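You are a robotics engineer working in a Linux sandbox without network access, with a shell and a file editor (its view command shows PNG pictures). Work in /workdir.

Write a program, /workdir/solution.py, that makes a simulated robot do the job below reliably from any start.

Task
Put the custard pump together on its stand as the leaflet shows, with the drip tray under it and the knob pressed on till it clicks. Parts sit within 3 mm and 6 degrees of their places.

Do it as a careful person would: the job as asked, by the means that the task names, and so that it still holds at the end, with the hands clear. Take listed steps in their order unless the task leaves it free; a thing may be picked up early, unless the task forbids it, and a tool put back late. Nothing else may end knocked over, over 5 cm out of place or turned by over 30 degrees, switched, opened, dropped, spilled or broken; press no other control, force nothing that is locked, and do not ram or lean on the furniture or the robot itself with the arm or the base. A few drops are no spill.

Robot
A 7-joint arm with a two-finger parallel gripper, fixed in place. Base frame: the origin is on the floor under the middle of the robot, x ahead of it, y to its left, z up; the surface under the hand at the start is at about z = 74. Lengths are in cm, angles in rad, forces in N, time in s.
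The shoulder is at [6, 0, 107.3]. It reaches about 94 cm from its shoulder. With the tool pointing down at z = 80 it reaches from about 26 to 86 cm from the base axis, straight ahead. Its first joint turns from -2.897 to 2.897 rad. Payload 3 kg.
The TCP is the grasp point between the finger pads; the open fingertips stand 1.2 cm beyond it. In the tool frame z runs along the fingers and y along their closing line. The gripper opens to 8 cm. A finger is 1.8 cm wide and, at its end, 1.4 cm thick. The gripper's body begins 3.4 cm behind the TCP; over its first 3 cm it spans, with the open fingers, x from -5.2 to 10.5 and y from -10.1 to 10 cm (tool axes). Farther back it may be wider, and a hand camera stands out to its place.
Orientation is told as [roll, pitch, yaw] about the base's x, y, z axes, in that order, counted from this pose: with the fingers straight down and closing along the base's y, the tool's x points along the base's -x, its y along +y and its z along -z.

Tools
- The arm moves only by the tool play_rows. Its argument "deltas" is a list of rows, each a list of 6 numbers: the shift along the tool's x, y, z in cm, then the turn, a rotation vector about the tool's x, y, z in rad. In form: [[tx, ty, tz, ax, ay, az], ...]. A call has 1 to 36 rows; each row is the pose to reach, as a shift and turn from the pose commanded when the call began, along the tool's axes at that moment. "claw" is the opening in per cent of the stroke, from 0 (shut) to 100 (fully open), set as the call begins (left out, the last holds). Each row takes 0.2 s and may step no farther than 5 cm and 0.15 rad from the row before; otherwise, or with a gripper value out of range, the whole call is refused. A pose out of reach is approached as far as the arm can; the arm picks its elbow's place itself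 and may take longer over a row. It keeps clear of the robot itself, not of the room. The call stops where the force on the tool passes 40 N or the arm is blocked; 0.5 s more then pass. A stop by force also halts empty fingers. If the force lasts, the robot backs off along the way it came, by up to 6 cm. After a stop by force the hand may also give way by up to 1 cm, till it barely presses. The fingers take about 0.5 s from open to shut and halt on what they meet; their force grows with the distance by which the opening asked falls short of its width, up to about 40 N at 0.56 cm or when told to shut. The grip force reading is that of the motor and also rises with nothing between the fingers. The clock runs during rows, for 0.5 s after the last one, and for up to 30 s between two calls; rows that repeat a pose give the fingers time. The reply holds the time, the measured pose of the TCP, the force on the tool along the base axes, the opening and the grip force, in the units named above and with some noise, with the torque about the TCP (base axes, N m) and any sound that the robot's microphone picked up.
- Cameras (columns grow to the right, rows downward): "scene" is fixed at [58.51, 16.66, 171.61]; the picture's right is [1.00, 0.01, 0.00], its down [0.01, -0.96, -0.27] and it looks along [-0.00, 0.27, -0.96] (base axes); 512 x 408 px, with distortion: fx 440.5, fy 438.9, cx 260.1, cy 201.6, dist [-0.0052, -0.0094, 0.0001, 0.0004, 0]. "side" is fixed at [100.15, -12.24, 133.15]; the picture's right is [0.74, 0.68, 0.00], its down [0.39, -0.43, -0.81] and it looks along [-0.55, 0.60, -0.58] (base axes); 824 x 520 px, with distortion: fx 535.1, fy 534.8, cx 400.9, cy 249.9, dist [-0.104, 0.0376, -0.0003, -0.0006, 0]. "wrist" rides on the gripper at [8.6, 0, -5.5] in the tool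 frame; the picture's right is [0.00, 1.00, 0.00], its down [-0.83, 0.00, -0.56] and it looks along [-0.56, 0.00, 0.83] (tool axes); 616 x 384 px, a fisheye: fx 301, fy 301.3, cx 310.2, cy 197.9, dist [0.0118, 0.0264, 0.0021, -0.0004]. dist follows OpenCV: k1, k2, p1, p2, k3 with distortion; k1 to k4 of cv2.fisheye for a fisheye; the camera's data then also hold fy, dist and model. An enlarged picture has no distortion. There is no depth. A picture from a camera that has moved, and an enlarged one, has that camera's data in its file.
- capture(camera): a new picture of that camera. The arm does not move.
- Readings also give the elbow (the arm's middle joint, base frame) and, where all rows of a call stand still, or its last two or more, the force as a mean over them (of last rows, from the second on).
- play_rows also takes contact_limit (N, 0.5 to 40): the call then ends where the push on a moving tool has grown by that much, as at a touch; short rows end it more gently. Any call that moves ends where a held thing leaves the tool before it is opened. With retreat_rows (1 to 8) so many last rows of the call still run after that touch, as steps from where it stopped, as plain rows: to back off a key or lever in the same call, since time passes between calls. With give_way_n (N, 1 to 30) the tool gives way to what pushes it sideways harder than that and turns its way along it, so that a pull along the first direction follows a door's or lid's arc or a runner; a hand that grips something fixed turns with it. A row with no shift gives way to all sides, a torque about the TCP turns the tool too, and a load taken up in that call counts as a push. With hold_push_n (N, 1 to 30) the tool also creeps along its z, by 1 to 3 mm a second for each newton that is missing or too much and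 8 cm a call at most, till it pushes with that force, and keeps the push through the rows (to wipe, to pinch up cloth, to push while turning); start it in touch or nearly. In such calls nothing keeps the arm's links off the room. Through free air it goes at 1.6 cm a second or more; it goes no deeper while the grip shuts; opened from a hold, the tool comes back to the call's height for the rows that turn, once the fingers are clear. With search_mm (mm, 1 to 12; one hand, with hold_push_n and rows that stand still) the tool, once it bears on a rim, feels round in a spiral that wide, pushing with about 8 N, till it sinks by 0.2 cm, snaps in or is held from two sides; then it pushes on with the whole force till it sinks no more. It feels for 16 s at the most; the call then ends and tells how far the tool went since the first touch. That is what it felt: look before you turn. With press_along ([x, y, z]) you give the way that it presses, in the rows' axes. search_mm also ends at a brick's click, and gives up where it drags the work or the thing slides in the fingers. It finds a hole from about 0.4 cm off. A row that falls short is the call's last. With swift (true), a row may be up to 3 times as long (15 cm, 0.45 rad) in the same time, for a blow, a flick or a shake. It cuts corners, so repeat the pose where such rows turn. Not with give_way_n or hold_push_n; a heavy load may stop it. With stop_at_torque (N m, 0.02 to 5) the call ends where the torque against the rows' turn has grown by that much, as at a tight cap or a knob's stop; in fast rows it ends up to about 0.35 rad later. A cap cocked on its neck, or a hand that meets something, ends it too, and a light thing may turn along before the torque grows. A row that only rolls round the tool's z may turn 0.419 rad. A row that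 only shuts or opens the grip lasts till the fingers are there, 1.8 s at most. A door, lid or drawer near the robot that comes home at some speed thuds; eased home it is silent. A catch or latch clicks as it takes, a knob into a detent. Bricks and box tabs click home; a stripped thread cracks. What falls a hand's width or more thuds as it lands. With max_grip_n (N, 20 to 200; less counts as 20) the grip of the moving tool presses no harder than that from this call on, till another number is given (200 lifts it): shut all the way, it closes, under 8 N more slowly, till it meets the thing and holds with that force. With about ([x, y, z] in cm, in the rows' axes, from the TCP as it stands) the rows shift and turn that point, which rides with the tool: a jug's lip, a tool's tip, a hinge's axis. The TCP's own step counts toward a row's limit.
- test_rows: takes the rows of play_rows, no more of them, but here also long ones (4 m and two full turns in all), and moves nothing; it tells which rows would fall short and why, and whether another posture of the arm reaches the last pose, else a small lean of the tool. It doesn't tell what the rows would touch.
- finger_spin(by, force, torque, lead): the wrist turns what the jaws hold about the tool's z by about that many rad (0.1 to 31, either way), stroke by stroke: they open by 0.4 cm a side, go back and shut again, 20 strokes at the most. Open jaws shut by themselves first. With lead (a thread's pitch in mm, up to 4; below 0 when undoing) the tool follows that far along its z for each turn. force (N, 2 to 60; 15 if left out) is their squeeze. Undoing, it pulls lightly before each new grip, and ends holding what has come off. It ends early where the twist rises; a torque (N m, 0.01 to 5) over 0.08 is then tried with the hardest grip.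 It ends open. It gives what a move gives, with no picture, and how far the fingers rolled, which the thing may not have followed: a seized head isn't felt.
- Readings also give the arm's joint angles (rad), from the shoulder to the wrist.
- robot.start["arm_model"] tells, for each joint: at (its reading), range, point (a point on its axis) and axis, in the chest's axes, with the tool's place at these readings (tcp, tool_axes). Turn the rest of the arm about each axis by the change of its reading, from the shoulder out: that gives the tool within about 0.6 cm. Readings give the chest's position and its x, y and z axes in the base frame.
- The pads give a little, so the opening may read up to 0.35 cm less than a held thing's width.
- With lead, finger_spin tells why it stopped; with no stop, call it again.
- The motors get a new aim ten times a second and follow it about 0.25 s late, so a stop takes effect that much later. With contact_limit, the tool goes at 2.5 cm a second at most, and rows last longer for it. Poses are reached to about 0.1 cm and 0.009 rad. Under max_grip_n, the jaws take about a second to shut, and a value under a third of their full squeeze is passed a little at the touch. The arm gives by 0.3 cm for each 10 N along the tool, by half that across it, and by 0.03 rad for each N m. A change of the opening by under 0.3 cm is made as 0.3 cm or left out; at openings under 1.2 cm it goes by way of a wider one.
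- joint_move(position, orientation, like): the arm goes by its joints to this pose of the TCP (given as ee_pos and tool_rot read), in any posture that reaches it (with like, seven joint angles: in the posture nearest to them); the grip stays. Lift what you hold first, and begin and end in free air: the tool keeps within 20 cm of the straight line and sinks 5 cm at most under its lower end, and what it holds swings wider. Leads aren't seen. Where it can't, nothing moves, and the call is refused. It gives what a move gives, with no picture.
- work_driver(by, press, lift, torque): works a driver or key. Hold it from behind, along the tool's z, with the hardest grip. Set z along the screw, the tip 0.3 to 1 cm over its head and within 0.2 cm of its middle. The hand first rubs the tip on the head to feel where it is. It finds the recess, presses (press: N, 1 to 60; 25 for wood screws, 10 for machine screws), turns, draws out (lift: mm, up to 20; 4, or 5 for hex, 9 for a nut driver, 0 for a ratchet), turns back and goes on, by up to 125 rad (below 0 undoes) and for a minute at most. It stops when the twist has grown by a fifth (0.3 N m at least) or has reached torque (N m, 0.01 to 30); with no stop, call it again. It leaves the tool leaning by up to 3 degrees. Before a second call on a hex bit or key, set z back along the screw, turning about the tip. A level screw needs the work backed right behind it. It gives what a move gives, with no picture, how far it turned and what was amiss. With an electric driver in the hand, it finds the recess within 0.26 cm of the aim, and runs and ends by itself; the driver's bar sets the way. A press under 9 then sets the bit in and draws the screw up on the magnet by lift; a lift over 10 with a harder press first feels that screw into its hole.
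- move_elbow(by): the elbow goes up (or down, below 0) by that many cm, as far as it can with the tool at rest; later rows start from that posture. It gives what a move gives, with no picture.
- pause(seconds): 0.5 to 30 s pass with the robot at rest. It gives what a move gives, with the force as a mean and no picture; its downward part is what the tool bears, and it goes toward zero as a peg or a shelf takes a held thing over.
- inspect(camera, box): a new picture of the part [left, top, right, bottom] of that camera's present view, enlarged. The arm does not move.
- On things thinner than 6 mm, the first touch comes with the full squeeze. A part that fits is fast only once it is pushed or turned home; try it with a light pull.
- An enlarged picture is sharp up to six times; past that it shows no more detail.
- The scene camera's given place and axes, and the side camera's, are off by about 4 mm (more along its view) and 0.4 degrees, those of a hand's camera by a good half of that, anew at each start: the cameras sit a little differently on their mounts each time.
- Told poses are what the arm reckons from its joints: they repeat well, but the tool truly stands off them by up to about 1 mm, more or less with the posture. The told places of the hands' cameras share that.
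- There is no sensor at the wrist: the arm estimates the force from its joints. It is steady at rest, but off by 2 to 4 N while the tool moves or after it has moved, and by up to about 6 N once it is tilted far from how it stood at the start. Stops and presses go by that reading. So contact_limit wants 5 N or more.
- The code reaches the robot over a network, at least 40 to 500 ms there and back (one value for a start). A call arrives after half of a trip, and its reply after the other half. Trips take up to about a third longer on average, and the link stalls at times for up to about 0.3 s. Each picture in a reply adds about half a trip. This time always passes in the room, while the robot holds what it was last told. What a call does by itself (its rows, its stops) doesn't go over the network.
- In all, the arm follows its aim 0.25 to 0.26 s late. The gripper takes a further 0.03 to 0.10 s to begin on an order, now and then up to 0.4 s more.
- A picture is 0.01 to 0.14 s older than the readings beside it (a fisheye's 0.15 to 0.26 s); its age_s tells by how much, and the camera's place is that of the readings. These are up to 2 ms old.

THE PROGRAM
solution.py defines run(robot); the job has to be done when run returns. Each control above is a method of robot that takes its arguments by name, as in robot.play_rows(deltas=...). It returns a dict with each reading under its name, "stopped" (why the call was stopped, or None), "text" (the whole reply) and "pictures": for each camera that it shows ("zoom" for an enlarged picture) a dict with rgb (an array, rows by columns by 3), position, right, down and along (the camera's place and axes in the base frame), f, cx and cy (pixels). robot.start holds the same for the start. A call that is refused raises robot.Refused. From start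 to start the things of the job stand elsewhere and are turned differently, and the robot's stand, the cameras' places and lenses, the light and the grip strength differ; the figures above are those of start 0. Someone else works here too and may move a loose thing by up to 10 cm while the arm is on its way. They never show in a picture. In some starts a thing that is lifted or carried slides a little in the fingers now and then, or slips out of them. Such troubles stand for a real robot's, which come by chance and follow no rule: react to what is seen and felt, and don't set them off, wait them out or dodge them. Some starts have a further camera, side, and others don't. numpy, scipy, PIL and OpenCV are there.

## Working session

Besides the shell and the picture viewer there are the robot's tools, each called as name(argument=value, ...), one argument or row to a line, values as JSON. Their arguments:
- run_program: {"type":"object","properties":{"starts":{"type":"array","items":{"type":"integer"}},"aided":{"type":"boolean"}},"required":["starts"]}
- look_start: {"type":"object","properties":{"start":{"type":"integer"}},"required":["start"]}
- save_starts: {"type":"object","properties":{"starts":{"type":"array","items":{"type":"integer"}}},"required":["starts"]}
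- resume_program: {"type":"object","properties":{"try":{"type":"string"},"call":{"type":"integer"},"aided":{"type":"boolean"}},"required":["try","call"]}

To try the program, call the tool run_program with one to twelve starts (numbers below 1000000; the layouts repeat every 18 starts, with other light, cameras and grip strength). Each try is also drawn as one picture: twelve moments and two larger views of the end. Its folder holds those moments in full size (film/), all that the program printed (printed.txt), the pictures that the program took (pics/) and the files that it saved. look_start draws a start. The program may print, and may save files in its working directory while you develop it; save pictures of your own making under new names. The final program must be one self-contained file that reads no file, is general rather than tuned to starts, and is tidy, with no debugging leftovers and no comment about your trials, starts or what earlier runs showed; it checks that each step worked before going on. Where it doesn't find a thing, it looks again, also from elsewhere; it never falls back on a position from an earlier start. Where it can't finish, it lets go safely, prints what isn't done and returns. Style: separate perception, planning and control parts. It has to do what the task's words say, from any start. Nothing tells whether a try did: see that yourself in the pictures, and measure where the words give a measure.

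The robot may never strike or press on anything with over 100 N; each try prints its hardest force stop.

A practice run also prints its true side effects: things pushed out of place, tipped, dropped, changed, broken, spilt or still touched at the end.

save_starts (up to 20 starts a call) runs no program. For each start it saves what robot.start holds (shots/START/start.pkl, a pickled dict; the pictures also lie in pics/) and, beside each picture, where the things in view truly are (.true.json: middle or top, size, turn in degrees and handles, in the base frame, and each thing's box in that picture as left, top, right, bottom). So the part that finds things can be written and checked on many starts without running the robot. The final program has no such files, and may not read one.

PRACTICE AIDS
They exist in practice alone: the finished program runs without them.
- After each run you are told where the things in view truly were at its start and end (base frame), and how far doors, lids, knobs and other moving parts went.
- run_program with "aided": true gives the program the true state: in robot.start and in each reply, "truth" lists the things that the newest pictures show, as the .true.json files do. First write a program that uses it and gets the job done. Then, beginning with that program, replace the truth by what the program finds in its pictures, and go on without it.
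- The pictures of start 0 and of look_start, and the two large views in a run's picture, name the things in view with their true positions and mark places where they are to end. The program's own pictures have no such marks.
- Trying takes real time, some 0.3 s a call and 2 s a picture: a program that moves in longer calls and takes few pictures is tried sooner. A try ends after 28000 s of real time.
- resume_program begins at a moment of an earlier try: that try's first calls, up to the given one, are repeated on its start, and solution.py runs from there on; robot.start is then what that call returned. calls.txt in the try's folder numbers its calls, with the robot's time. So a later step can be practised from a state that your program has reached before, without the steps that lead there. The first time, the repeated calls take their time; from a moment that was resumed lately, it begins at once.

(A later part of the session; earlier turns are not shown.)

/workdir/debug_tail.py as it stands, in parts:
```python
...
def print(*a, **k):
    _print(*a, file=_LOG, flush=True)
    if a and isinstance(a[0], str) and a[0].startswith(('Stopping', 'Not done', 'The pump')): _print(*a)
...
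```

```bash
cd /workdir && cat src/f_find.py src/c_robot.py; cat debug_tail.py; tail -30 runs/026_start26/log.txt
```

```text
# ======================================================================================
# Perception: finding things anywhere on the table
# ======================================================================================

def ramp(values, low, high):
    return np.clip((values - low) / (high - low), 0, 1)


def colour_maps(rgb, grey):
    """For each pixel, how far it is of each colour, given the table's grey."""
    red, green, blue = np.moveaxis((np.float32(rgb) + 6) / (np.float32(grey) + 6), -1, 0)
    light = (red + green + blue) / 3
    redder, warmer, bluer = (red - green) / (red + green), (green - blue) / (green + blue), (blue - red) / (blue + red)
    plain = ramp(np.maximum(np.abs(redder), np.abs(warmer)), 0.17, 0.09)
    return {"blue": ramp(bluer, 0.05, 0.14) * ramp(warmer, 0.0, -0.04),
            "red": ramp(redder, 0.22, 0.36) * ramp(warmer - redder, 0.05, -0.1),
            "green": ramp(redder, -0.08, -0.2) * ramp(warmer, 0.04, 0.12),
            "yellow": ramp(warmer, 0.1, 0.25) * ramp(redder, 0.21, 0.15) * ramp(redder, -0.08, -0.02),
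            "brown": ramp(warmer, 0.05, 0.15) * ramp(redder, 0.09, 0.16) * ramp(redder, 0.42, 0.34) * ramp(light, 1.15, 0.95),
            "white": ramp(light, 1.12, 1.35) * plain,
            "dark": ramp(light, 0.68, 0.42) * ramp(np.maximum(np.abs(red - green), np.abs(green - blue)), 0.2, 0.12),
            "steel": ramp(np.abs(light - 0.95), 0.15, 0.4) * plain,
            "": np.zeros_like(light)}


class Overview:
    """One view of the table, laid out as a map round a centre."""

    CELL = 0.2

    def __init__(self, view, centre, radius, grey=None):
        self.view, self.open = view, np.ones(view.rgb.shape[:2], np.float32)
        steps = np.arange(-radius, radius, self.CELL)
        self.grid = np.dstack([*np.meshgrid(steps, steps), np.zeros((len(steps), len(steps)))]) + centre
        self.grey = self._table_grey() if grey is None else grey
        self.colours = colour_maps(view.rgb, self.grey)

    def _table_grey(self):
        view, points = self.view, self.grid[::4, ::4].reshape(-1, 3)
        points = points[view.shows(view.project(points))]
        if view.screens is not None and len(points):
            points = points[~hidden(points + 0.1 * UP, view.eye, view.screens, 25.0)]
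        colours = sample(view.rgb, view.project(points)[None])[0] if len(points) else view.rgb[0]
        spread = np.ptp(np.float32(colours), axis=1) / (colours.max(axis=1) + 1.0)
        return np.median(colours[spread <= np.median(spread)], axis=0)

    def cover(self, shape, place):
        """Leaves the outline of a known thing out of later searches."""
        local = carry(inverse(self.view.camera) @ place, skeleton(shape))
        if np.sum(local[:, 2] > 1) > 2:
            cv2.fillConvexPoly(self.open, cv2.convexHull(np.int32(self.view.pixels(local[local[:, 2] > 1]))), 0)

    def blank(self, balls):
        """Wipes out what the robot covers."""
        for ball, layer in itertools.product(balls, (self.open, *self.colours.values())):
            centre = np.int32(self.view.project(ball[:3])).tolist()
            cv2.circle(layer, centre, int(ball[3] * self.view.scale(ball[:3])) + 1, 0, -1)

    def _disc(self, inner, outer):
        steps = np.arange(-np.ceil(outer / self.CELL), np.ceil(outer / self.CELL) + 1) * self.CELL
        across, along = np.meshgrid(steps, steps)
        radius = np.hypot(across, along)
        band = ramp(radius, inner - self.CELL, inner) * ramp(radius, outer + self.CELL / 2, outer - self.CELL / 2)
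        return np.float32(band / band.sum()), np.arctan2(along, across)

    def likeness(self, look):
        """For each cell, how far the colours and edges there are those of `look`."""
        pixels = self.view.project(self.grid + look.height * UP)
        shown = sample(self.open, pixels) * self.view.shows(pixels)
        colour = sample(self.colours[look.colour], pixels) * shown
        beyond = look.outer * (1.65 if look.turns > 8 else 1.0) + 0.7
        score = (cv2.filter2D(colour, -1, self._disc(look.inner, look.outer)[0])
                 - cv2.filter2D(colour, -1, self._disc(beyond, beyond + 0.9)[0]))
        if look.rim:
            flat = cv2.GaussianBlur(np.float32(sample(self.view.rgb, pixels)), (0, 0), 0.8)
            across, along = cv2.Sobel(flat, -1, 1, 0, scale=0.25), cv2.Sobel(flat, -1, 0, 1, scale=0.25)
            energy = (across ** 2 + along ** 2).mean(axis=2) + 60
            band, angle = self._disc(look.rim - 0.1, look.rim + 0.15)
            roundness = sum(cv2.filter2D(moment.mean(axis=2) / energy * shown, -1, band * wave(2 * angle))
                            for moment, wave in ((across ** 2 - along ** 2, np.cos), (2 * across * along, np.sin)))
            score += 0.8 * roundness * (ramp(score, 0.0, 0.25) if look.colour else 1)
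        return score * self.view.shows(pixels)

    def _peaks(self, score, least, apart):
        """The score's peaks as (score, point), highest first."""
        size = 2 * int(apart / self.CELL) + 1
        peaks = (score > least) & (score >= cv2.dilate(score, np.ones((size, size), np.uint8)))
        return sorted(zip(score[peaks], self.grid[peaks]), key=lambda peak: -peak[0])

    def strays(self, kind, solids, earlier=None):
        """Patches that have the kind's colour and size, however it lies, as (likeness, point).

        What an earlier view showed too counts for less, and so does what shows on top of the known solids.
        """
        patch = self.colours[kind.rest.colour] * (0.35 + 0.65 * self.open)
        if earlier is not None:
            change = np.abs(self.view.softened(1.0) / (earlier.softened(1.0) + 8) - 0.95).max(axis=2)
            patch = patch * ramp(cv2.dilate(change, np.ones((3, 3), np.uint8)), 0.12, 0.3)
        radius, rise = min(kind.look.outer + 0.3, 4.5), min(kind.look.outer, 2.0) * UP
        pixels = self.view.project(self.grid + rise)
        patch = sample(patch, pixels) * self.view.shows(pixels)
        score = (cv2.filter2D(patch, -1, self._disc(0, radius)[0])
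                 - cv2.filter2D(patch, -1, self._disc(radius + 1.5, radius + 3)[0]))
        leads = []
        for likeness, point in self._peaks(score, 0.08, radius + 1.5):
            ray = point + rise + np.outer(np.arange(30, 0, -0.3), unit(self.view.eye - point))
            leads.append((likeness, next(iter(ray[solids.distance(ray) < 0.15]), point)))
        return leads

    def find(self, kind, count=3):
        """Upright places where the kind may stand, best first, scored by colour and edges."""
        matches = []
        for likeness, point in self._peaks(self.likeness(kind.look), 0.2, max(kind.look.outer, 1.5))[:count]:
            turns = kind.look.turns if kind.look.turns > 8 else 1
            slack = np.array([1, 1, 0, 0, 0, 0.2 * (turns > 1)])
            match = locate(self.view, kind.shape, spun(upright(*point), turns), 2.6 if turns > 1 else 0.5, slack)
            matches.append(Match(match.place, 0.5 * likeness + match.score))
        return sorted(matches, key=lambda match: -match.score)

    def find_leaflet(self, near):
        """The leaflet that faces the robot's side of the table from behind the point `near`."""
        width, length = LEAFLET_SIZE
        foot, side = np.linspace(-0.48, 0.48, 25) * width, np.linspace(0.03, 0.6, 7) * length
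        border = np.r_[np.c_[foot, 0 * foot], np.c_[0 * side - width / 2, side], np.c_[0 * side + width / 2, side]]
        inward = np.r_[np.tile([0, 1], (25, 1)), np.tile([1, 0], (7, 1)), np.tile([-1, 0], (7, 1))]
        face = LEAFLET.members[0][1]
        inside, outside = (carry(face, np.c_[border + sign * inward, np.zeros(len(border))]) for sign in (0.9, -0.9))
        white = cv2.GaussianBlur(self.colours["white"], (0, 0), 0.5 * self.view.scale(near))
        offsets = np.array([(x, y, 0) for x in np.arange(-24, 24.1, 1.2) for y in np.arange(5, 45, 0.7)])
        best = Match(np.eye(4), -1.0)
        for yaw in heading(near) - np.pi / 2 + np.radians(np.arange(-70, 71, 3)):
            frame = upright(*near, yaw)
            pixels = [self.view.project(carry(frame, offsets[:, None] + points)) for points in (inside, outside)]
            shown = self.view.shows(pixels[0]) & self.view.shows(pixels[1])
            scores = np.mean((sample(white, pixels[0]) - sample(white, pixels[1])) * shown, axis=1)
            if scores.max() > best.score:
                best = Match(frame @ pose(offsets[scores.argmax()]), float(scores.max()))
        refined = polish([self.view], LEAFLET, best.place, np.array([1, 1, 0, 0, 0, 0.05]), best.place)
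        return Match(refined.place, best.score)



# ======================================================================================
# The robot's body
# ======================================================================================

SHOULDER = np.array([6.0, 0.0, 107.3])
UPPER_ARM, FOREARM, WRIST_OFFSET, TOOL_LENGTH = 32.66, 39.28, 8.8, 20.7
UPPER_KINK, FORE_KINK = 0.255, 0.212
TWIST_MIDDLE, TWIST_SPAN = -0.785, 2.7
FINGERTIP, PAD_PIVOT, FINGER_HALF_WIDTH, STROKE = 1.2, 0.7, 0.9, 8.0


def twist_within_range(angle):
    return wrap(angle - TWIST_MIDDLE) + TWIST_MIDDLE


class Posture:
    """Where the arm's joints are, with the elbow up, for an array of tool poses."""

    def __init__(self, tools):
        self.axis = tools[:, :3, 2]
        self.neck = tools[:, :3, 3] - TOOL_LENGTH * self.axis
        self.forearm = outward = unit((self.neck - SHOULDER) * [1, 1, 0])
        for _ in range(8):
            square = np.cross(UP, outward)
            hinge = np.cross(self.axis, self.forearm)
            hinge = hinge * np.sign(dot(hinge, -square)) - 0.03 * square
            self.hinge = unit(hinge - dot(hinge, self.axis) * self.axis)
            ahead = np.cross(self.hinge, self.axis)
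            self.wrist = self.neck - WRIST_OFFSET * ahead
            outward = unit((self.wrist - SHOULDER) * [1, 1, 0])
            span = np.linalg.norm(self.wrist - SHOULDER, axis=1, keepdims=True)
            pitch = np.arcsin((self.wrist - SHOULDER)[:, 2:] / span)
            rise, dip = (np.arccos(np.clip((near ** 2 + span ** 2 - far ** 2) / (2 * near * span), -1, 1))
                         for near, far in ((UPPER_ARM, FOREARM), (FOREARM, UPPER_ARM)))
            self.elbow = SHOULDER + UPPER_ARM * (np.cos(pitch + rise) * outward + np.sin(pitch + rise) * UP)
            self.forearm = np.cos(pitch - dip - FORE_KINK) * outward + np.sin(pitch - dip - FORE_KINK) * UP
        self.spare = UPPER_ARM + FOREARM - span[:, 0]
        self.joints = np.hstack([
            np.arctan2(outward[:, 1:2], outward[:, :1]), np.pi / 2 - pitch - rise - UPPER_KINK, 0 * span,
            rise + dip + UPPER_KINK + FORE_KINK,
            np.arctan2(dot(np.cross(-square, self.hinge), self.forearm), dot(-square, self.hinge)),
            np.arctan2(dot(self.forearm, ahead), dot(self.forearm, self.axis)),
            twist_within_range(np.arctan2(dot(np.cross(-ahead, tools[:, :3, 0]), self.axis),
                                          dot(-ahead, tools[:, :3, 0])))])

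    def balls(self):
        """Centres and radii of balls that cover the arm from the shoulder to the hand."""
        left, back, square = -self.hinge, -self.forearm, unit(np.cross(UP, self.wrist - SHOULDER))
        spots = [(self.wrist + aside * left, 5.3) for aside in (-3.3, 0, 4, 7.8)]
        spots += [(self.neck + along * self.axis, 5.0) for along in (-3.4, 0, 3, 6)]
        spots += [((self.neck + self.wrist) / 2, 5.3)]
        spots += [(self.wrist + along * back + aside * left, radius) for along, aside, radius in
                  ((4, 8.5, 4.5), (8, 8, 4.5), (12, 7, 4.5), (16, 5, 5), (20, 2, 6), (24, 0, 6.2), (29, 0, 6.5), (34, 0, 7))]
        spots += [(self.elbow + aside * square, 6.0) for aside in (-5.5, 0, 5.5)]
        spots += [(SHOULDER + share * (self.elbow - SHOULDER), 8.5) for share in np.linspace(0, 0.8, 5)]
        return np.stack([np.c_[centres, np.full(len(centres), radius)] for centres, radius in spots], axis=1)


def packed(x, y, z, radius, spacing):
    """Balls of one radius that fill a box, as rows of centre and radius."""
    axes = [np.linspace(low + radius, high - radius, int(np.ceil((high - low - 2 * radius) / spacing)) + 1)
            for low, high in (x, y, z)]
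    return np.array([(*centre, radius) for centre in itertools.product(*axes)])


def finger_boxes(opening):
    boxes = (((-0.9, 0.9), (0.0, 1.4), (-0.8, 1.2)),
             ((-1.05, 1.05), (0.8, 2.2), (-2.0, -0.8)),
             ((-1.05, 1.05), (1.6, 2.8), (-3.4, -2.0)))
    return [(x, sorted(side * (opening / 2 + beyond) for beyond in y), z) for x, y, z in boxes for side in (-1, 1)]


def finger_screens(opening, tool):
    """The fingers as things that hide what is behind them, a little enlarged."""
    return [(Slab(*((low - 0.1, high + 0.1) for low, high in box)), tool) for box in finger_boxes(opening)]


@cache
def hand_balls(opening):
    """Balls that cover the hand, in the tool's axes, grown by the gap that each must keep."""
    fingers = np.vstack([packed(*box, 0.1, 0.75) for box in finger_boxes(opening)])
    body = np.vstack([packed((-2.1, 2.1), (-10.3, 10.3), (-5.4, -3.4), 1.0, 1.2),
                      packed((-3.2, 3.2), (-10.3, 10.3), (-10.5, -4.8), 1.6, 1.7),
                      packed((-5.2, -2.5), (-1.7, 1.7), (-8.5, -4.5), 0.7, 1.2),
                      packed((7.4, 10.9), (-1.5, 1.5), (-8.0, -4.3), 0.9, 1.2),
                      packed((3.0, 9.0), (-1.2, 1.2), (-11.0, -6.5), 1.2, 1.5)])
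    return np.vstack([fingers + [0, 0, 0, 0.1], body + [0, 0, 0, 0.5]])


def placed(balls, tools):
    """Balls that ride with the tool, for each of the tool poses."""
    centres = balls[:, :3] @ tools[:, :3, :3].transpose(0, 2, 1) + tools[:, None, :3, 3]
    return np.concatenate([centres, np.broadcast_to(balls[:, 3:], centres.shape[:2] + (1,))], axis=2)


def tool_rotation(yaw, tilt=0.0):
    """The tool pointing down, turned by yaw; a positive tilt lowers the side that bears the camera."""
    return turn(UP * yaw) @ turn([0, -tilt, 0]) @ DOWNWARD


# ---------------- development only ----------------
import pickle, time, traceback, sys, os
np.set_printoptions(precision=2, suppress=True, linewidth=200)
_LOG = open('log.txt', 'w'); _print = print
def print(*a, **k):
    _print(*a, file=_LOG, flush=True)
    if a and isinstance(a[0], str) and a[0].startswith(('Stopping', 'Not done', 'The pump')): _print(*a)
TRUTH = {}
DATA = []
class Spy:
    def __init__(self, robot):
        self._r = robot; self.start = robot.start; self.Refused = robot.Refused; self.n = 0; self._t(robot.start)
    def _t(self, reply):
        for t in reply.get('truth') or []: TRUTH[t['name']] = t
    def __getattr__(self, name):
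        def call(**kw):
            try: reply = getattr(self._r, name)(**kw)
            except self.Refused as e:
                print('  REFUSED', name, str(e)[:200]); raise
            self.n += 1; self._t(reply)
            if name in ('capture', 'inspect'):
                print('  #%d %s %s' % (self.n, name, kw['camera']))
            else:
                k = {a: (np.round(b, 2).tolist()) for a, b in kw.items() if a not in ('deltas', 'like', 'orientation', 'position')}
                extra = [l for l in reply['text'].split('\n') if l.split(':')[0] not in ('clock','ee_pos','tool_rot','wrist_force','wrist_torque','gripper_width','grasp_force','joint angles','elbow','chest position','chest axes','mean force','stops so far',"joints allow a turn about the tool's z of")]
                print('  #%d %s[%d] %s t%.0f %s F%s w%.2f/%.0f q3=%.2f %s' % (self.n, name[:5], len(kw.get('deltas', [])), k or '', reply['clock'], reply['ee_pos'], reply['wrist_force'], reply['gripper_width'], reply['grasp_force'], reply['joint angles'][2], ' | '.join(extra).replace("the force on the tool changed by as much as was asked; the commanded pose now lies on the row's line, as far along as the tool got", 'CONTACT')))
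            return reply
        return call
def off(kind, place):
    t = TRUTH.get(NAME.get(kind.name))
    if t is None or place is None: return '' if place is None else 'at %s tilt %.1f' % (place[:3, 3], np.degrees(lean(place)))
    c = carry(place, [0, -1.6 * (kind is TRAY), {TRAY: 0.9, STAND: 3.8, HOLDER: 1.15}.get(kind) or kind.shape.height / 2])
    return 'err %s tilt %.1f/%s' % (c - t['centre'], np.degrees(lean(place)), t['tilt']) + (' yaw %.1f' % np.degrees(wrap(heading(place[:, 0]) - np.radians(t['yaw']))) if kind.look.turns > 8 else '')
def overlay(tag, view, shape, place):
    im = view.rgb[:, :, ::-1].copy()
    for u in Tracing(view, shape, place).pixels(place)[::2]:
        cv2.circle(im, tuple(np.int32(np.round(u * 16))), 14, (255, 0, 255), -1, cv2.LINE_AA, 4)
    cv2.putText(im, tag, (5, 22), 0, .7, (0, 255, 0), 2); return im
def shot(tag, view, shape, place):
    cv2.imwrite('fit_%s.jpg' % tag.split(' ')[0], overlay(tag, view, shape, place))
def vrec(view):
    names = {x.shape: x.name for x in (STAND, HOLDER, TARTLET) + STEPS}; names[LEAFLET] = 'leaflet'; names[UNDER_TARTLET] = 'under'
    scr = [(names.get(s) or (s.x, s.y, s.z), p) for s, p in view.screens.members] if view.screens else None
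    return dict(n=view.n, mount=inverse(view.told) @ view.camera, screens=scr)
def rec(fn, views, kind, **k):
    DATA.append(dict(fn=fn, views=[vrec(v) for v in views], kind=kind.name, truth=TRUTH.get(NAME.get(kind.name)), **k))
    pickle.dump(DATA, open('fits.pkl', 'wb'))
_vinit = View.__init__
def _vinit2(self, *a, **k):
    _vinit(self, *a, **k); self.n = SPY.n
View.__init__ = _vinit2
def wrap_fn(name, after):
    f = globals()[name]
    def g(*a, **k):
        global T0
        T0 = time.process_time(); r = f(*a, **k); after(r, *a, **k); return r
    globals()[name] = g
def wrap_m(cls, name):
    f = getattr(cls, name)
    def g(self, *a, **k):
        print('%s %s' % (name.upper(), ' '.join(x.name for x in a if isinstance(x, Kind))), '(after #%d)' % SPY.n)
        return f(self, *a, **k)
    setattr(cls, name, g)
def _ms(m, view, kind, place, span):
    rec('resting', [view], kind, place=place, span=span, out=m.place, score=m.score)
    print('   resting %s %.2f moved %s %s' % (kind.name, m.score, (m.place - place)[:3, 3], off(kind, m.place)))
    shot('%03d_%s %.2f' % (SPY.n, kind.name.split()[-1], m.score), view, kind.shape, m.place)
def _mf(m, views, kind, point, level):
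    dt = time.process_time() - T0
    rec('fallen', views, kind, point=point, level=level, out=m.place, score=m.score)
    print('   fallen %s %.2f lead %s %s cpu %.0f' % (kind.name, m.score, point.round(1), off(kind, m.place), dt))
    for v in views: shot('%03d_fallen_%s %.2f' % (v.n, kind.name.split()[-1], m.score), v, kind.shape, m.place)
def _mh(m, view, load, tool):
    e = load.seen.score if load.seen else 0; ref = load.seen.place if load.seen else load.place
    rec('held', [view], load.kind, place=load.place, ref=ref, e=e, tool=tool, out=m.place, score=m.score)
    d = inverse(tool) @ m.place
    print('   held %s %.2f/%.2f slid %s turn %s %s' % (load.kind.name, m.score, e, (d - ref)[:3, 3], np.degrees(turn_vector(d @ inverse(ref))), off(load.kind, m.place)), 'nom', off(load.kind, tool @ load.place).split('tilt')[0])
    shot('%03d_held_%s %.2f' % (SPY.n, load.kind.name.split()[-1], m.score), view, load.shape(), m.place)
def _mse(m, view, kind, seat):
    rec('seated', [view], kind, place=seat, out=m.place, score=m.score)
    print('   seated %s %.2f off seat %s %s' % (kind.name, m.score, (inverse(seat) @ m.place)[:3, 3], off(kind, m.place)))
    shot('%03d_seat_%s %.2f' % (SPY.n, kind.name.split()[-1], m.score), view, kind.shape, m.place)
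def _mr(m, view, place):
    rec('rod', [view], PLUNGER, place=place, out=m.place, score=m.score)
    print('   rod %.2f %s' % (m.score, off(PLUNGER, m.place)))
    shot('%03d_rod %.2f' % (SPY.n, m.score), view, PLUNGER.shape, m.place)
wrap_fn('measure_seated', _mse); wrap_fn('measure_resting', _ms); wrap_fn('measure_held', _mh); wrap_fn('measure_fallen', _mf); wrap_fn('measure_rod', _mr)
wrap_fn('colour_shares', lambda r, v, c, *a: print('   shares', c, r))
wrap_fn('calibrate', lambda r, *a: print('   mount', r[0][:3, 3], np.degrees(turn_vector(r[0])), 'place', r[1][:3, 3], 'wobble %.3f' % r[2]))
wrap_fn('preparation', lambda r, *a: print('   preparation', r and (r[0].name, r[1][:3, 3].round(1), round(np.degrees(lean(r[1])))), 'cpu %.1f' % (time.process_time() - T0)))
for _n in ('pick', 'put_aside', 'fit', 'free_hand', 'tamp', 'withdraw'): wrap_m(Job, _n)
wrap_m(Scout, 'calibrate'); wrap_m(Scout, 'examine')
_settle = Job.settle
def _settle2(self, kind):
    r = _settle(self, kind); t = TRUTH.get(NAME[kind.name])
    print('   HOME', r, kind.name, *((t['centre'], t['foot_top_z'], t['tilt']) if t else ()))
    return r
Job.settle = _settle2
_ofind = Overview.find
def _ofind2(self, kind, *a, **k):
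    r = _ofind(self, kind, *a, **k)
    t = TRUTH.get(NAME.get(kind.name))
    print('   find', 'zoom' if self.view.lens is None else 'wide', kind.name, ' '.join('%.2f%s' % (m.score, ('@%.1f' % np.linalg.norm(carry(m.place, [0, -1.6 * (kind is TRAY), 0])[:2] - t['centre'][:2]) if t else '@%s' % m.place[:2, 3].round())) for m in r))
    return r
Overview.find = _ofind2
_strays = Overview.strays
def _strays2(self, kind, *a):
    r = _strays(self, kind, *a); t = TRUTH.get(NAME.get(kind.name))
    print('   strays', kind.name, ' '.join('%.2f@%s' % (l, p[:2].round()) for l, p in r[:3]), 'true', t and (t['centre'], t['tilt']))
    return r
Overview.strays = _strays2
_sv = Scout.survey
def _sv2(self, doubtful=None):
    print('SURVEY %s (after #%d)' % (doubtful and doubtful.name, SPY.n)); _sv(self, doubtful)
    for k in (STAND,) + FINDING_ORDER:
        if k not in self.table.fitted: print('   placed', k.name, (self.table.places[k][:3, 3].round(1), off(k, self.table.places[k])) if k in self.table.places else 'MISSING')
Scout.survey = _sv2
_run = run
def run(robot):
    global SPY
    SPY = Spy(robot); t0 = time.time()
    try: _run(SPY)
    except Exception: print(traceback.format_exc()); _print(traceback.format_exc().strip().split('\n')[-1])
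    print('real time %.0f cpu %.0f' % (time.time() - t0, time.process_time()))
    matches = [match for match in overview.find(kind) if match.score > 0.7 * kind.look.least]
                                  ~~~~~~~~~~~~~^^^^^^
  File "solution.py", line 2486, in _ofind2
    r = _ofind(self, kind, *a, **k)
  File "solution.py", line 984, in find
    match = locate(self.view, kind.shape, spun(upright(*point), turns), 2.6 if turns > 1 else 0.5, slack)
  File "solution.py", line 828, in locate
    found, step = scan([view], shape, guesses, np.eye(3)[:2], span)
                  ~~~~^^^^^^^^^^^^^^^^^^^^^^^^^^^^^^^^^^^^^^^^^^^^^
  File "solution.py", line 817, in scan
    scores = sum(Tracing(view, shape, guess, 140 // len(views)).agreement(guess, others, max(0.6 * step, 1.0))
                 for view in views)
  File "solution.py", line 817, in <genexpr>
    scores = sum(Tracing(view, shape, guess, 140 // len(views)).agreement(guess, others, max(0.6 * step, 1.0))
                 ~~~~~~~^^^^^^^^^^^^^^^^^^^^^^^^^^^^^^^^^^^^^^^
  File "solution.py", line 709, in __init__
    points, directions = shape.edges(eye, spacing)
                         ~~~~~~~~~~~^^^^^^^^^^^^^^
  File "solution.py", line 300, in edges
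    at, along = shape.edges(carry(np.linalg.inv(place), eye), spacing)
                ~~~~~~~~~~~^^^^^^^^^^^^^^^^^^^^^^^^^^^^^^^^^^^^^^^^^^^
  File "solution.py", line 157, in edges
    return np.vstack(points), np.vstack(directions)
           ~~~~~~~~~^^^^^^^^
    return _nx.concatenate(arrs, 0, dtype=dtype, casting=casting)
           ~~~~~~~~~~~~~~~^^^^^^^^^^^^^^^^^^^^^^^^^^^^^^^^^^^^^^^
ValueError: need at least one array to concatenate

real time 3 cpu 1
```

```bash
cd /workdir && cat src/a_head.py src/b_shapes.py | head -330; cat S L mkexp.sh exp_ring.py
```

```text
"""Assembles the custard pump on its stand. Lengths are in cm, angles in rad, forces in N."""

import itertools
from collections import Counter
from dataclasses import dataclass, replace
from functools import cache

import cv2
import numpy as np
from scipy.optimize import least_squares
from scipy.spatial.transform import Rotation

UP = np.array([0.0, 0.0, 1.0])
DOWNWARD = np.diag([-1.0, 1.0, -1.0])


class Trouble(Exception):
    """A step did not work out; the message says what was seen or felt."""


class Impasse(Exception):
    """The job cannot be finished."""


# ======================================================================================
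# Poses (4 x 4 matrices)
# ======================================================================================

def pose(position=(0, 0, 0), rotation=None):
    matrix = np.eye(4)
    matrix[:3, 3] = position
    if rotation is not None:
        matrix[:3, :3] = rotation
    return matrix


def turn(rotation_vector):
    return cv2.Rodrigues(np.array(rotation_vector, float))[0]


def turn_vector(rotation):
    return Rotation.from_matrix(rotation[:3, :3]).as_rotvec()


def upright(x, y, z, yaw=0.0):
    return pose((x, y, z), turn(UP * yaw))


def inverse(matrix):
    return pose(-matrix[:3, :3].T @ matrix[:3, 3], matrix[:3, :3].T)


def carry(matrix, points):
    return np.asarray(points, float) @ matrix[:3, :3].T + matrix[:3, 3]


def shifted(matrix, shift):
    return pose(matrix[:3, 3] + shift, matrix[:3, :3])


def blend(first, last, share):
    spin = turn_vector(first[:3, :3].T @ last[:3, :3])
    return pose(first[:3, 3] + share * (last[:3, 3] - first[:3, 3]),
                first[:3, :3] @ turn(share * spin))


def gap(first, last):
    """Distance and angle between two poses."""
    return (np.linalg.norm(last[:3, 3] - first[:3, 3]),
            np.linalg.norm(turn_vector(first[:3, :3].T @ last[:3, :3])))


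def unit(vectors):
    vectors = np.asarray(vectors, float)
    return vectors / np.maximum(np.linalg.norm(vectors, axis=-1, keepdims=True), 1e-9)


def dot(first, second):
    return np.sum(first * second, axis=-1, keepdims=True)


def wrap(angle):
    return (angle + np.pi) % (2 * np.pi) - np.pi


def heading(vector):
    return np.arctan2(vector[1], vector[0])


def lean(matrix):
    """Angle between a pose's z axis and the vertical."""
    return np.arccos(np.clip(matrix[2, 2], -1, 1))


def turn_onto(source, target):
    """The smallest rotation that takes one direction to another."""
    axis = np.cross(source, target)
    return turn(unit(axis) * np.arctan2(np.linalg.norm(axis), np.dot(source, target)))


# ======================================================================================
# Shapes: each tells how far points are from it and which edges a camera would see
# ======================================================================================

class Turned:
    """A solid of revolution about z, from its outline of (radius, height) corners.

    Corners listed in `smooth` do not show as an edge.
    """

    CELL = 0.02
    ROOM = 2.0

    def __init__(self, outline, smooth=()):
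        self.outline = np.array(outline, float)
        self.radius, self.height = self.outline.max(axis=0)
        self.rims = [corner for index, corner in enumerate(self.outline)
                     if corner[0] > 0 and index not in smooth]
        self.extent = np.array([self.radius + self.ROOM, self.height + 2 * self.ROOM])
        solid = np.zeros(np.int32(self.extent[::-1] / self.CELL) + 2, np.uint8)
        cv2.fillPoly(solid, [np.int32(np.round((self.outline + [0, self.ROOM]) / self.CELL))], 1)
        outside, inside = (cv2.distanceTransform(mask, cv2.DIST_L2, 5) for mask in (1 - solid, solid))
        self.section = (outside - np.maximum(inside - 1, 0)) * self.CELL

    def distance(self, points):
        radius, height = np.hypot(points[..., 0], points[..., 1]), points[..., 2]
        column = np.int32(np.minimum(radius, self.extent[0]) / self.CELL + 0.5)
        row = np.int32(np.clip(height + self.ROOM, 0, self.extent[1]) / self.CELL + 0.5)
        beyond = np.hypot(np.maximum(radius - self.radius, 0),
                          np.maximum(np.abs(height - self.height / 2) - self.height / 2, 0))
        near = self.section[row, column]
        return np.where(beyond > self.ROOM, np.maximum(beyond, near), near)

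    def contains(self, points):
        return self.distance(points) < -0.015

    def edges(self, eye, spacing):
        """Points and directions of the rims, and of the outline as seen from `eye`."""
        points, directions = [], []
        for radius, height in self.rims:
            angle = np.linspace(0, 2 * np.pi, int(2 * np.pi * radius / spacing) + 4, endpoint=False)
            points.append(np.c_[radius * np.cos(angle), radius * np.sin(angle), height + 0 * angle])
            directions.append(np.c_[-np.sin(angle), np.cos(angle), 0 * angle])
        for low, high in zip(self.outline, np.roll(self.outline, -1, axis=0)):
            out, rise = high - low
            if rise < 0.25 or min(low[0], high[0]) == 0:
                continue
            cosine = (low[0] + out / rise * (eye[2] - low[1])) / max(np.hypot(*eye[:2]), 1e-6)
            if abs(cosine) >= 1:
                continue
            count = int(np.hypot(out, rise) / spacing) + 1
            radius, height = (low + (np.arange(count)[:, None] + 0.5) / count * (high - low)).T
            for angle in heading(eye) + np.array([-1, 1]) * np.arccos(cosine):
                points.append(np.c_[radius * np.cos(angle), radius * np.sin(angle), height])
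                directions.append(np.tile(unit([out * np.cos(angle), out * np.sin(angle), rise]),
                                          (count, 1)))
        return np.vstack(points), np.vstack(directions)


@dataclass(eq=False)
class Slab:
    """An upright prism over a rectangle with rounded corners, hollow if `wall` is given."""

    x: tuple
    y: tuple
    z: tuple
    corner: float = 0.0
    wall: float = 0.0

    def _sideways(self, points):
        across = np.abs(points[..., 0] - sum(self.x) / 2) - (self.x[1] - self.x[0]) / 2 + self.corner
        along = np.abs(points[..., 1] - sum(self.y) / 2) - (self.y[1] - self.y[0]) / 2 + self.corner
        return (np.hypot(np.maximum(across, 0), np.maximum(along, 0))
                + np.minimum(np.maximum(across, along), 0) - self.corner)

    def distance(self, points):
        side = self._sideways(points)
        level = np.abs(points[..., 2] - sum(self.z) / 2) - (self.z[1] - self.z[0]) / 2
        return np.hypot(np.maximum(side, 0), np.maximum(level, 0)) + np.minimum(np.maximum(side, level), 0)

    def contains(self, points):
        side = self._sideways(points)
        solid = (side < -0.03) & (points[..., 2] > self.z[0] + 0.03) & (points[..., 2] < self.z[1] - 0.03)
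        return solid & (side > 0.03 - self.wall) if self.wall else solid

    def border(self, spacing, inset=0.0):
        """Points and directions round the rectangle."""
        radius = max(self.corner - inset, 0.0)
        keep = inset + radius
        (left, right), (near, far) = self.x, self.y
        centres = np.array([[right - keep, far - keep], [left + keep, far - keep],
                            [left + keep, near + keep], [right - keep, near + keep]])
        points, angles = [], []
        for index, centre in enumerate(centres):
            count = int(radius * np.pi / 2 / spacing)
            arc = (index + (np.arange(count) + 0.5) / max(count, 1)) * np.pi / 2
            run = centres[(index + 1) % 4] - centre
            count = int(np.linalg.norm(run) / spacing)
            share = (np.arange(count)[:, None] + 0.5) / max(count, 1)
            angles += [arc, np.full(count, (index + 1) * np.pi / 2)]
            points += [np.tile(centre, (len(arc), 1)), centre + share * run]
        angle = np.concatenate(angles)
        return (np.vstack(points) + radius * np.c_[np.cos(angle), np.sin(angle)],
                np.c_[-np.sin(angle), np.cos(angle), 0 * angle])

    def edges(self, eye, spacing):
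        loops = [(0.0, self.z[0]), (0.0, self.z[1])] + ([(self.wall, self.z[1])] if self.wall else [])
        points, directions = [], []
        for inset, height in loops:
            flat, along = self.border(spacing, inset)
            points.append(np.c_[flat, np.full(len(flat), height)])
            directions.append(along)
        return np.vstack(points), np.vstack(directions)


class Floor(Slab):
    """A slab that hides things but has no edges of its own."""

    def edges(self, eye, spacing):
        return np.zeros((2, 0, 3))


@dataclass(eq=False)
class Pierced:
    """A shape with an upright hole through it; the hole's wall is a shape of its own."""

    shape: Slab
    centre: tuple
    radius: float

    def distance(self, points):
        return np.maximum(self.shape.distance(points), self._within(points))

    def contains(self, points):
        return self.shape.contains(points) & (self._within(points) < 0)

    def edges(self, eye, spacing):
        return self.shape.edges(eye, spacing)

    def _within(self, points):
        return self.radius - np.hypot(points[..., 0] - self.centre[0], points[..., 1] - self.centre[1])


@dataclass(eq=False)
class Coil:
    """A wire wound about z, ending above the x axis."""

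    middle: float
    wire: float
    height: float
    turns: float

    @property
    def radius(self):
        return self.middle + self.wire

    def sleeve(self):
        """The tube that the turns fill."""
        inner = self.middle - self.wire
        return Turned([(inner, 0), (self.radius, 0), (self.radius, self.height), (inner, self.height)])

    def distance(self, points):
        return np.hypot(np.maximum(np.hypot(points[..., 0], points[..., 1]) - self.radius, 0),
                        np.maximum(np.abs(points[..., 2] - self.height / 2) - self.height / 2, 0))

    def contains(self, points):
        pitch = (self.height - 2 * self.wire) / self.turns
        phase = np.arctan2(points[..., 1], points[..., 0]) / (2 * np.pi)
        below = np.round((self.height - self.wire - points[..., 2]) / pitch + phase) - phase
        rise = points[..., 2] - (self.height - self.wire - below * pitch)
        out = np.hypot(points[..., 0], points[..., 1]) - self.middle
        return (below >= 0) & (below <= self.turns) & (np.hypot(out, rise) < self.wire - 0.025)

    def edges(self, eye, spacing):
        pitch = (self.height - 2 * self.wire) / self.turns
        below = np.arange(0, self.turns, spacing / (2 * np.pi * self.middle))
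        cosine, sine = np.cos(-2 * np.pi * below), np.sin(-2 * np.pi * below)
        core = np.c_[self.middle * cosine, self.middle * sine, self.height - self.wire - below * pitch]
        along = unit(np.c_[-sine, cosine, np.full(len(below), pitch / (2 * np.pi * self.middle))])
        aside = self.wire * unit(np.cross(along, eye - core))
        return np.vstack([core + aside, core - aside]), np.vstack([along, along])


class Built:
    """Several shapes, each at its own pose, that move as one."""

    def __init__(self, *members):
        self.members = [member if isinstance(member, tuple) else (member, np.eye(4)) for member in members]

    def distance(self, points):
        return np.min([shape.distance(carry(inverse(place), points)) for shape, place in self.members], axis=0)

    def contains(self, points):
        return np.any([shape.contains(carry(np.linalg.inv(place), points))
                       for shape, place in self.members], axis=0)

    def edges(self, eye, spacing):
        points, directions = [], []
        for shape, place in self.members:
            at, along = shape.edges(carry(np.linalg.inv(place), eye), spacing)
            points.append(carry(place, at))
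            directions.append(along @ place[:3, :3].T)
        return np.vstack(points), np.vstack(directions)


@cache
def skeleton(shape):
    """Points along a shape's edges and along its outline as seen from the side."""
    return shape.edges(np.array([1e3, 0, 0]), 0.7)[0]


@cache
def bounds(shape):
    """The middle and the half sizes of the box round a shape."""
    low, high = skeleton(shape).min(axis=0), skeleton(shape).max(axis=0)
    return (low + high) / 2, (high - low) / 2 + 0.1


def middle_of(shape, place):
    return carry(place, bounds(shape)[0])


def lowest(shape, place):
    return carry(place, skeleton(shape))[:, 2].min()
#!/bin/bash
# S run [start]: first events of every start of a run
for d in /workdir/runs/$1_start${2:-*}; do echo "== $(basename $d) $(tail -1 $d/log.txt)"
grep -a "^Looking\|^Stopping\|^While\|heard: thud\|MISSING\|^PUT_ASIDE\|HOME False\|^TAMP\|Error\|REFUSED\|passed its limit" $d/log.txt | sed 's/; the commanded pose.*//; s/ q3=[-0-9.]*//; s/ F\[[^]]*\]//; s/stops so far[^|]*//' | uniq | head -${N:-8} | cut -c1-${W:-120}; done
#!/bin/bash
# L run start [from-pattern]: short log
f=$(ls -d /workdir/runs/$1_start$2)/log.txt
grep -v "inspect\|capture\|^  #.*joint\[\|find wide\|find zoom\|placed\|^  File\|^    [ ~^a-z]" $f | cut -c1-${W:-150}
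#!/bin/bash
cd /workdir; cat src/*.py truthpose.py debug_tail.py > solution.py; cat >> solution.py <<F

$(cat $1)
F
python3 -c "import ast;ast.parse(open('solution.py').read())"
def _run(robot):
    job = Job(robot); table = job.table; arm = job.arm
    job.scout.find_stand(); job.scout.survey(); job.scout.calibrate()
    for squeeze in (3.55, 3.1, 2.7, 2.3) * 2:
        object.__setattr__(RING, 'hold', Hold((0, 0, 1.33), squeeze, 5.2, squeeze_to=squeeze))
        try:
            job.pick(RING, lambda rest, load: Choice(0))
            print('RESULT squeeze', squeeze, arm.width, arm.reply['grasp_force'], arm.tool[2, 3], np.degrees(lean(arm.tool)))
            home = arm.aim
            for k in range(2):
                arm.move([shifted(home, 10 * UP)]); arm.move([home]); job.scout.check_load()
            job.free_hand(); table.places[RING] = upright(*table.places[RING][:2, 3], table.level); job.scout.look_at(RING)
        except Trouble as e:
            print('Looking again', e); job.free_hand(); job.scout.survey(RING)
```

```bash
cd /workdir && for s in 19 21; do awk '/^FIT seal ring/{f=1} /^FIT barrel/{f=0} f' runs/026_start$s/log.txt | grep -v "find wide\|find zoom\|placed" | cut -c1-210 | head -42; echo; done; cat truthpose.py
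```

```text
FIT seal ring (after #75)
PICK seal ring (after #75)
  #76 play_[1] {'claw': 65.0} t139 [57.48, 43.15, 90.18] F[0.5, 0.1, -1.5] w5.22/0 q3=-0.18 
  #77 joint[0]  t141 [62.24, 25.11, 90.22] F[-0.8, 2.0, -1.1] w5.22/0 q3=0.01 
  #78 play_[6]  t143 [62.28, 25.23, 82.35] F[-0.7, 1.2, -0.3] w5.22/0 q3=0.01 
  #79 inspect wrist
   resting seal ring 0.51 moved [-0.08  0.3   0.  ] err [-0.   -0.03  0.01] tilt 0.0/0
  #80 play_[5]  t146 [62.21, 25.47, 79.83] F[0.0, 0.2, 0.7] w5.22/0 q3=0.01 
  #81 play_[11] {'contact_limit': 7} t149 [62.18, 25.52, 75.3] F[-0.6, 0.6, 0.4] w5.22/0 q3=0.01 
  #82 play_[6] {'claw': 34.38} t151 [62.18, 25.53, 75.34] F[-0.2, -0.2, 1.7] w2.82/4 q3=0.01 
  #83 inspect wrist
   shares red [0.26 1.   0.99]
   held seal ring 0.43/0.00 slid [ 0.14  0.   -0.12] turn [-0.08  0.31 -0.01] err [-0.05 -0.11  0.13] tilt 0.3/0 nom err [ 0.08 -0.07  0.01] 
  #84 play_[6]  t154 [62.17, 25.53, 78.86] F[-0.3, 1.1, -1.1] w2.82/4 q3=0.01 
  #85 play_[12]  t157 [57.32, 43.16, 89.06] F[-1.2, -0.1, -1.9] w2.82/4 q3=0.16 
  #86 inspect wrist
   shares red [0.   1.   0.95]
   held seal ring 0.34/0.43 slid [-0.02 -0.01  0.05] turn [ 0.   -0.01 -0.  ] err [-0.05 -0.13  0.1 ] tilt 0.2/0 nom err [ 0.02 -0.04  0.03] 
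  #87 inspect wrist
   resting nozzle 0.50 moved [0.01 0.03 0.02] err [ 0.05 -0.07 -0.01] tilt 0.0/0
  #88 play_[4]  t161 [57.33, 43.14, 89.07] F[-1.1, -0.1, -2.0] w2.82/4 q3=0.16 
  #89 play_[5]  t163 [57.38, 43.18, 85.75] F[0.0, 0.6, -0.6] w2.82/4 q3=0.15 
  #90 play_[6] {'claw': 44.38} t165 [57.37, 43.17, 85.75] F[0.0, 0.5, -0.7] w3.51/0 q3=0.15 
  #91 play_[8] {'contact_limit': 7} t168 [57.46, 43.16, 84.34] F[-1.2, 1.0, 1.3] w3.51/0 q3=0.15 
  #92 play_[2] {'contact_limit': 7} t169 [57.46, 43.16, 84.36] F[-1.2, 1.0, 1.3] w3.51/0 q3=0.15 
  #93 play_[1] {'claw': 65.0} t170 [57.46, 43.16, 84.36] F[-1.1, 0.9, 1.4] w5.22/0 q3=0.15 
  #94 play_[8]  t173 [57.54, 43.11, 91.38] F[-0.7, 0.3, -2.1] w5.22/0 q3=0.17 
  #95 inspect wrist
   seated seal ring 0.10 off seat [0.02 0.02 1.58] err [ 0.77 -0.45  0.15] tilt 0.5/56
TAMP seal ring (after #95)
  #96 play_[1] {'claw': 33.75} t175 [57.54, 43.12, 91.37] F[-0.6, 0.3, -2.0] w2.73/0 q3=0.17 
  #97 play_[4]  t176 [57.41, 43.16, 89.88] F[-0.9, 1.9, 0.0] w2.73/0 q3=0.17 
  #98 play_[22] {'contact_limit': 7} t182 [57.43, 43.28, 84.02] F[0.0, 1.1, 5.9] w2.73/0 q3=0.15 
  #99 play_[8]  t184 [57.36, 43.18, 89.8] F[-0.1, 1.6, -1.4] w2.73/0 q3=0.17 
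  #100 play_[1] {'claw': 65.0} t185 [57.37, 43.18, 89.79] F[-0.3, 1.7, -1.4] w5.22/0 q3=0.17 
  #101 inspect wrist
   seated seal ring 0.09 off seat [-0.01  0.    1.49] err [ 0.55 -0.66  0.06] tilt 0.9/57
   HOME False seal ring [56.9, 43.8, 83.4] [81.0, 85.8] 57
Looking again: the seal ring is not home.
FREE_HAND  (after #101)
SURVEY seal ring (after #101)
  #102 play_[8]  t189 [57.36, 43.17, 105.99] F[-0.4, 0.5, -1.0] w5.22/0 q3=0.20 

FIT seal ring (after #76)
PICK seal ring (after #76)
  #77 play_[1] {'claw': 65.0} t123 [61.8, 47.52, 90.42] F[0.3, 0.3, -1.0] w5.23/0 q3=0.17 
  #78 joint[0]  t124 [65.14, 33.83, 90.52] F[0.2, 1.9, 0.0] w5.23/0 q3=0.01 
  #79 joint[0]  t126 [65.5, 20.67, 90.53] F[0.3, 1.0, 0.4] w5.23/0 q3=-0.01 
  #80 play_[6]  t128 [65.45, 20.71, 82.35] F[0.7, 0.2, 1.5] w5.23/0 q3=-0.00 
  #81 inspect wrist
   resting seal ring 0.52 moved [-0.6   0.35 -0.04] err [-0.    0.04 -0.01] tilt 0.0/0
  #82 play_[5]  t130 [64.83, 21.07, 79.77] F[0.5, 0.6, 1.8] w5.23/0 q3=0.00 
  #83 play_[11] {'contact_limit': 7} t133 [64.84, 21.11, 75.32] F[1.4, 0.8, 1.7] w5.23/0 q3=0.00 
  #84 play_[6] {'claw': 34.38} t135 [64.84, 21.12, 75.35] F[0.8, 0.5, 2.3] w2.83/3 q3=0.00 
  #85 inspect wrist
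   shares red [0.27 1.   0.98]
   held seal ring 0.43/0.00 slid [ 0.12 -0.01 -0.07] turn [0.38 0.31 0.04] err [-0.14 -0.11  0.06] tilt 0.3/0 nom err [-0.03 -0.07 -0.01] 
  #86 play_[6]  t138 [64.84, 21.11, 78.78] F[0.1, 0.3, -1.6] w2.83/2 q3=0.01 
  #87 play_[14]  t141 [61.69, 47.49, 89.19] F[0.6, -1.3, 0.0] w2.83/3 q3=0.16 
  #88 inspect wrist
   shares red [0.   1.   0.97]
   held seal ring 0.36/0.43 slid [ 0.03  0.   -0.04] turn [0.   0.22 0.  ] err [-0.09 -0.09  0.13] tilt 0.6/0 nom err [0.01 0.02 0.03] 
  #89 inspect wrist
   resting nozzle 0.50 moved [-0.03  0.05 -0.  ] err [-0.06  0.04 -0.04] tilt 0.0/0
  #90 play_[4]  t145 [61.69, 47.57, 89.19] F[0.2, -0.6, 0.2] w2.83/3 q3=0.16 
  #91 play_[5]  t147 [61.69, 47.6, 85.79] F[0.3, 0.2, 1.1] w2.83/3 q3=0.15 
  #92 play_[6] {'claw': 44.38} t149 [61.69, 47.59, 85.8] F[0.3, 0.2, 1.1] w3.54/0 q3=0.15 
  #93 play_[8] {'contact_limit': 7} t152 [61.72, 47.49, 84.49] F[-0.8, 0.8, 0.8] w3.54/0 q3=0.15 
  #94 play_[2] {'contact_limit': 7} t153 [61.72, 47.49, 84.49] F[-0.8, 0.8, 0.8] w3.54/0 q3=0.15 
  #95 play_[1] {'claw': 65.0} t154 [61.72, 47.49, 84.49] F[-0.8, 0.8, 0.8] w5.23/0 q3=0.15 
  #96 play_[8]  t156 [61.73, 47.45, 91.49] F[-0.1, 0.3, -0.7] w5.23/0 q3=0.17 
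  #97 inspect wrist
   seated seal ring 0.09 off seat [0.02 0.   1.53] err [ 1.27 -1.35 -0.  ] tilt 0.5/90
TAMP seal ring (after #97)
  #98 play_[1] {'claw': 33.75} t158 [61.73, 47.44, 91.48] F[-0.2, 0.3, -0.6] w2.73/0 q3=0.17 
  #99 play_[4]  t160 [61.76, 47.55, 89.91] F[-0.2, 0.5, 1.9] w2.73/0 q3=0.16 
  #100 play_[22] {'contact_limit': 7} t164 [61.74, 47.6, 85.85] F[-1.5, -2.0, 8.9] w2.73/0 q3=0.16 stopped in row 18: CONTACT
  #101 play_[9] {'contact_limit': 7} t165 [61.82, 47.61, 86.25] F[0.0, 0.2, 0.2] w2.73/0 q3=0.16 stopped in row 2: CONTACT
  #102 play_[6]  t167 [61.71, 47.52, 89.9] F[1.6, 0.1, -0.3] w2.73/0 q3=0.16 
  #103 play_[1] {'claw': 65.0} t168 [61.72, 47.52, 89.89] F[1.6, 0.2, -0.4] w5.23/0 q3=0.16 
  #104 inspect wrist
   seated seal ring 0.09 off seat [-0.   -0.    1.46] err [ 3.45 -3.35  6.63] tilt 0.5/148
   HOME False seal ring [58.3, 50.9, 76.8] [75.3, 78.4] 148
Looking again: the seal ring is not home.
FREE_HAND  (after #104)

NAME={'stand':'custard pump stand','drip tray':'drip tray','nozzle':'pump nozzle','seal ring':'seal ring','barrel':'pump barrel','spring':'plunger spring','hopper':'custard hopper','plunger':'pump plunger','sieve':'custard sieve','lid':'hopper lid','knob':'plunger knob','parts holder':'pump parts holder'}
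def true_place(k,t):
    P=upright(*t['centre'][:2],t['foot_top_z'][0],np.radians(t['yaw']))
    return P@pose((0,1.6,0)) if k is TRAY else P
```

```bash
cd /workdir && cat > solution.py <<'E'
import numpy as np, cv2
def run(robot):
    def show(tag):
        r = robot.inspect(camera='wrist', box=[230,150,390,310])
        t = [t for t in r['truth'] if t['name'] in ('seal ring','pump nozzle')]
        print(tag, r['ee_pos'], r['gripper_width'], [(x['name'], x['centre'], x['foot_top_z'], x['tilt'], x.get('size')) for x in t])
        cv2.imwrite('x_%s.jpg' % tag, r['pictures']['zoom']['rgb'][:, :, ::-1])
    show('0')
    robot.play_rows(deltas=[[0]*6], claw=44.38); show('1')
    robot.play_rows(deltas=[[0]*6]*5); show('2')
    robot.play_rows(deltas=[[0,0,0.2*k,0,0,0] for k in (1,2,3)]); show('3')
    robot.play_rows(deltas=[[0,0,0.2*k,0,0,0] for k in (1,2,3)]); show('4')
    robot.play_rows(deltas=[[0]*6], claw=65); show('5')
E
```

```text
(no output)
```

resume_program(
  try="026_start19",
  call=89,
  aided=true,
)

```text
start 19: the program crashed; ended at 164 s after 1 calls; force stops 0; side effects: cp seal is still touched; picture: runs/027_start19/film.png
truly, at the start (base frame, cm): custard pump stand middle [58.8, 44.6, 77.8], turned -45.0 degrees; drip tray middle [48.2, 29.8, 74.9], turned -65.0 degrees; pump nozzle middle [49.0, 50.4, 76.4], turned -123.0 degrees; seal ring middle [62.2, 25.5, 74.4], turned -151.0 degrees; pump barrel middle [83.4, 30.3, 76.6], turned 99.0 degrees; plunger spring middle [62.5, 16.6, 75.3], turned 162.0 degrees; custard hopper middle [43.6, 59.8, 77.6], turned -59.0 degrees; pump plunger middle [70.6, 31.3, 80.1], turned -40.0 degrees; custard sieve middle [27.2, 54.1, 75.0], turned -74.0 degrees; hopper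 lid middle [37.4, 40.5, 75.3], turned -93.0 degrees; plunger knob middle [68.5, 21.3, 75.3], turned -179.0 degrees
truly, at the end (base frame, cm): custard pump stand middle [58.8, 44.6, 77.8], turned -45.0 degrees; drip tray middle [56.3, 42.1, 76.4], turned -45.0 degrees; pump nozzle middle [57.4, 43.2, 81.4], turned 177.0 degrees; seal ring middle [57.3, 43.2, 84.8], turned -123.0 degrees; pump barrel middle [83.4, 30.3, 76.6], turned 99.0 degrees; plunger spring middle [62.5, 16.6, 75.3], turned 162.0 degrees; custard hopper middle [43.6, 59.8, 77.6], turned -59.0 degrees; pump plunger middle [70.6, 31.3, 80.1], turned -40.0 degrees; custard sieve middle [27.2, 54.1, 75.0], turned -74.0 degrees; hopper lid middle [37.4, 40.5, 75.3], turned -93.0 degrees; plunger knob middle [68.5, 21.3, 75.3], turned -179.0 degrees; pump parts holder middle [68.4, 33.1, 75.1], turned -40.0 degrees; custard pump leaflet middle [73.5, 59.9, 87.3], turned -44.0 degrees; tartlet middle [85.7, 17.1, 75.5], turned -125.0 degrees; narrow tray middle [82.7, 14.1, 74.4], turned -45.0 degrees; tartlet middle [79.8, 11.2, 75.5], turned -175.0 degrees
Traceback (most recent call last):
  File "solution.py", line 8, in run
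    show('0')
    ~~~~^^^^^
  File "solution.py", line 6, in show
    print(tag, r['ee_pos'], r['gripper_width'], [(x['name'], x['centre'], x['foot_top_z'], x['tilt'], x.get('size')) for x in t])
               ~^^^^^^^^^^
KeyError: 'ee_pos'
```

```bash
cd /workdir && sed -i "s/r\['ee_pos'\], r\['gripper_width'\], //" solution.py
```

```text
(no output)
```

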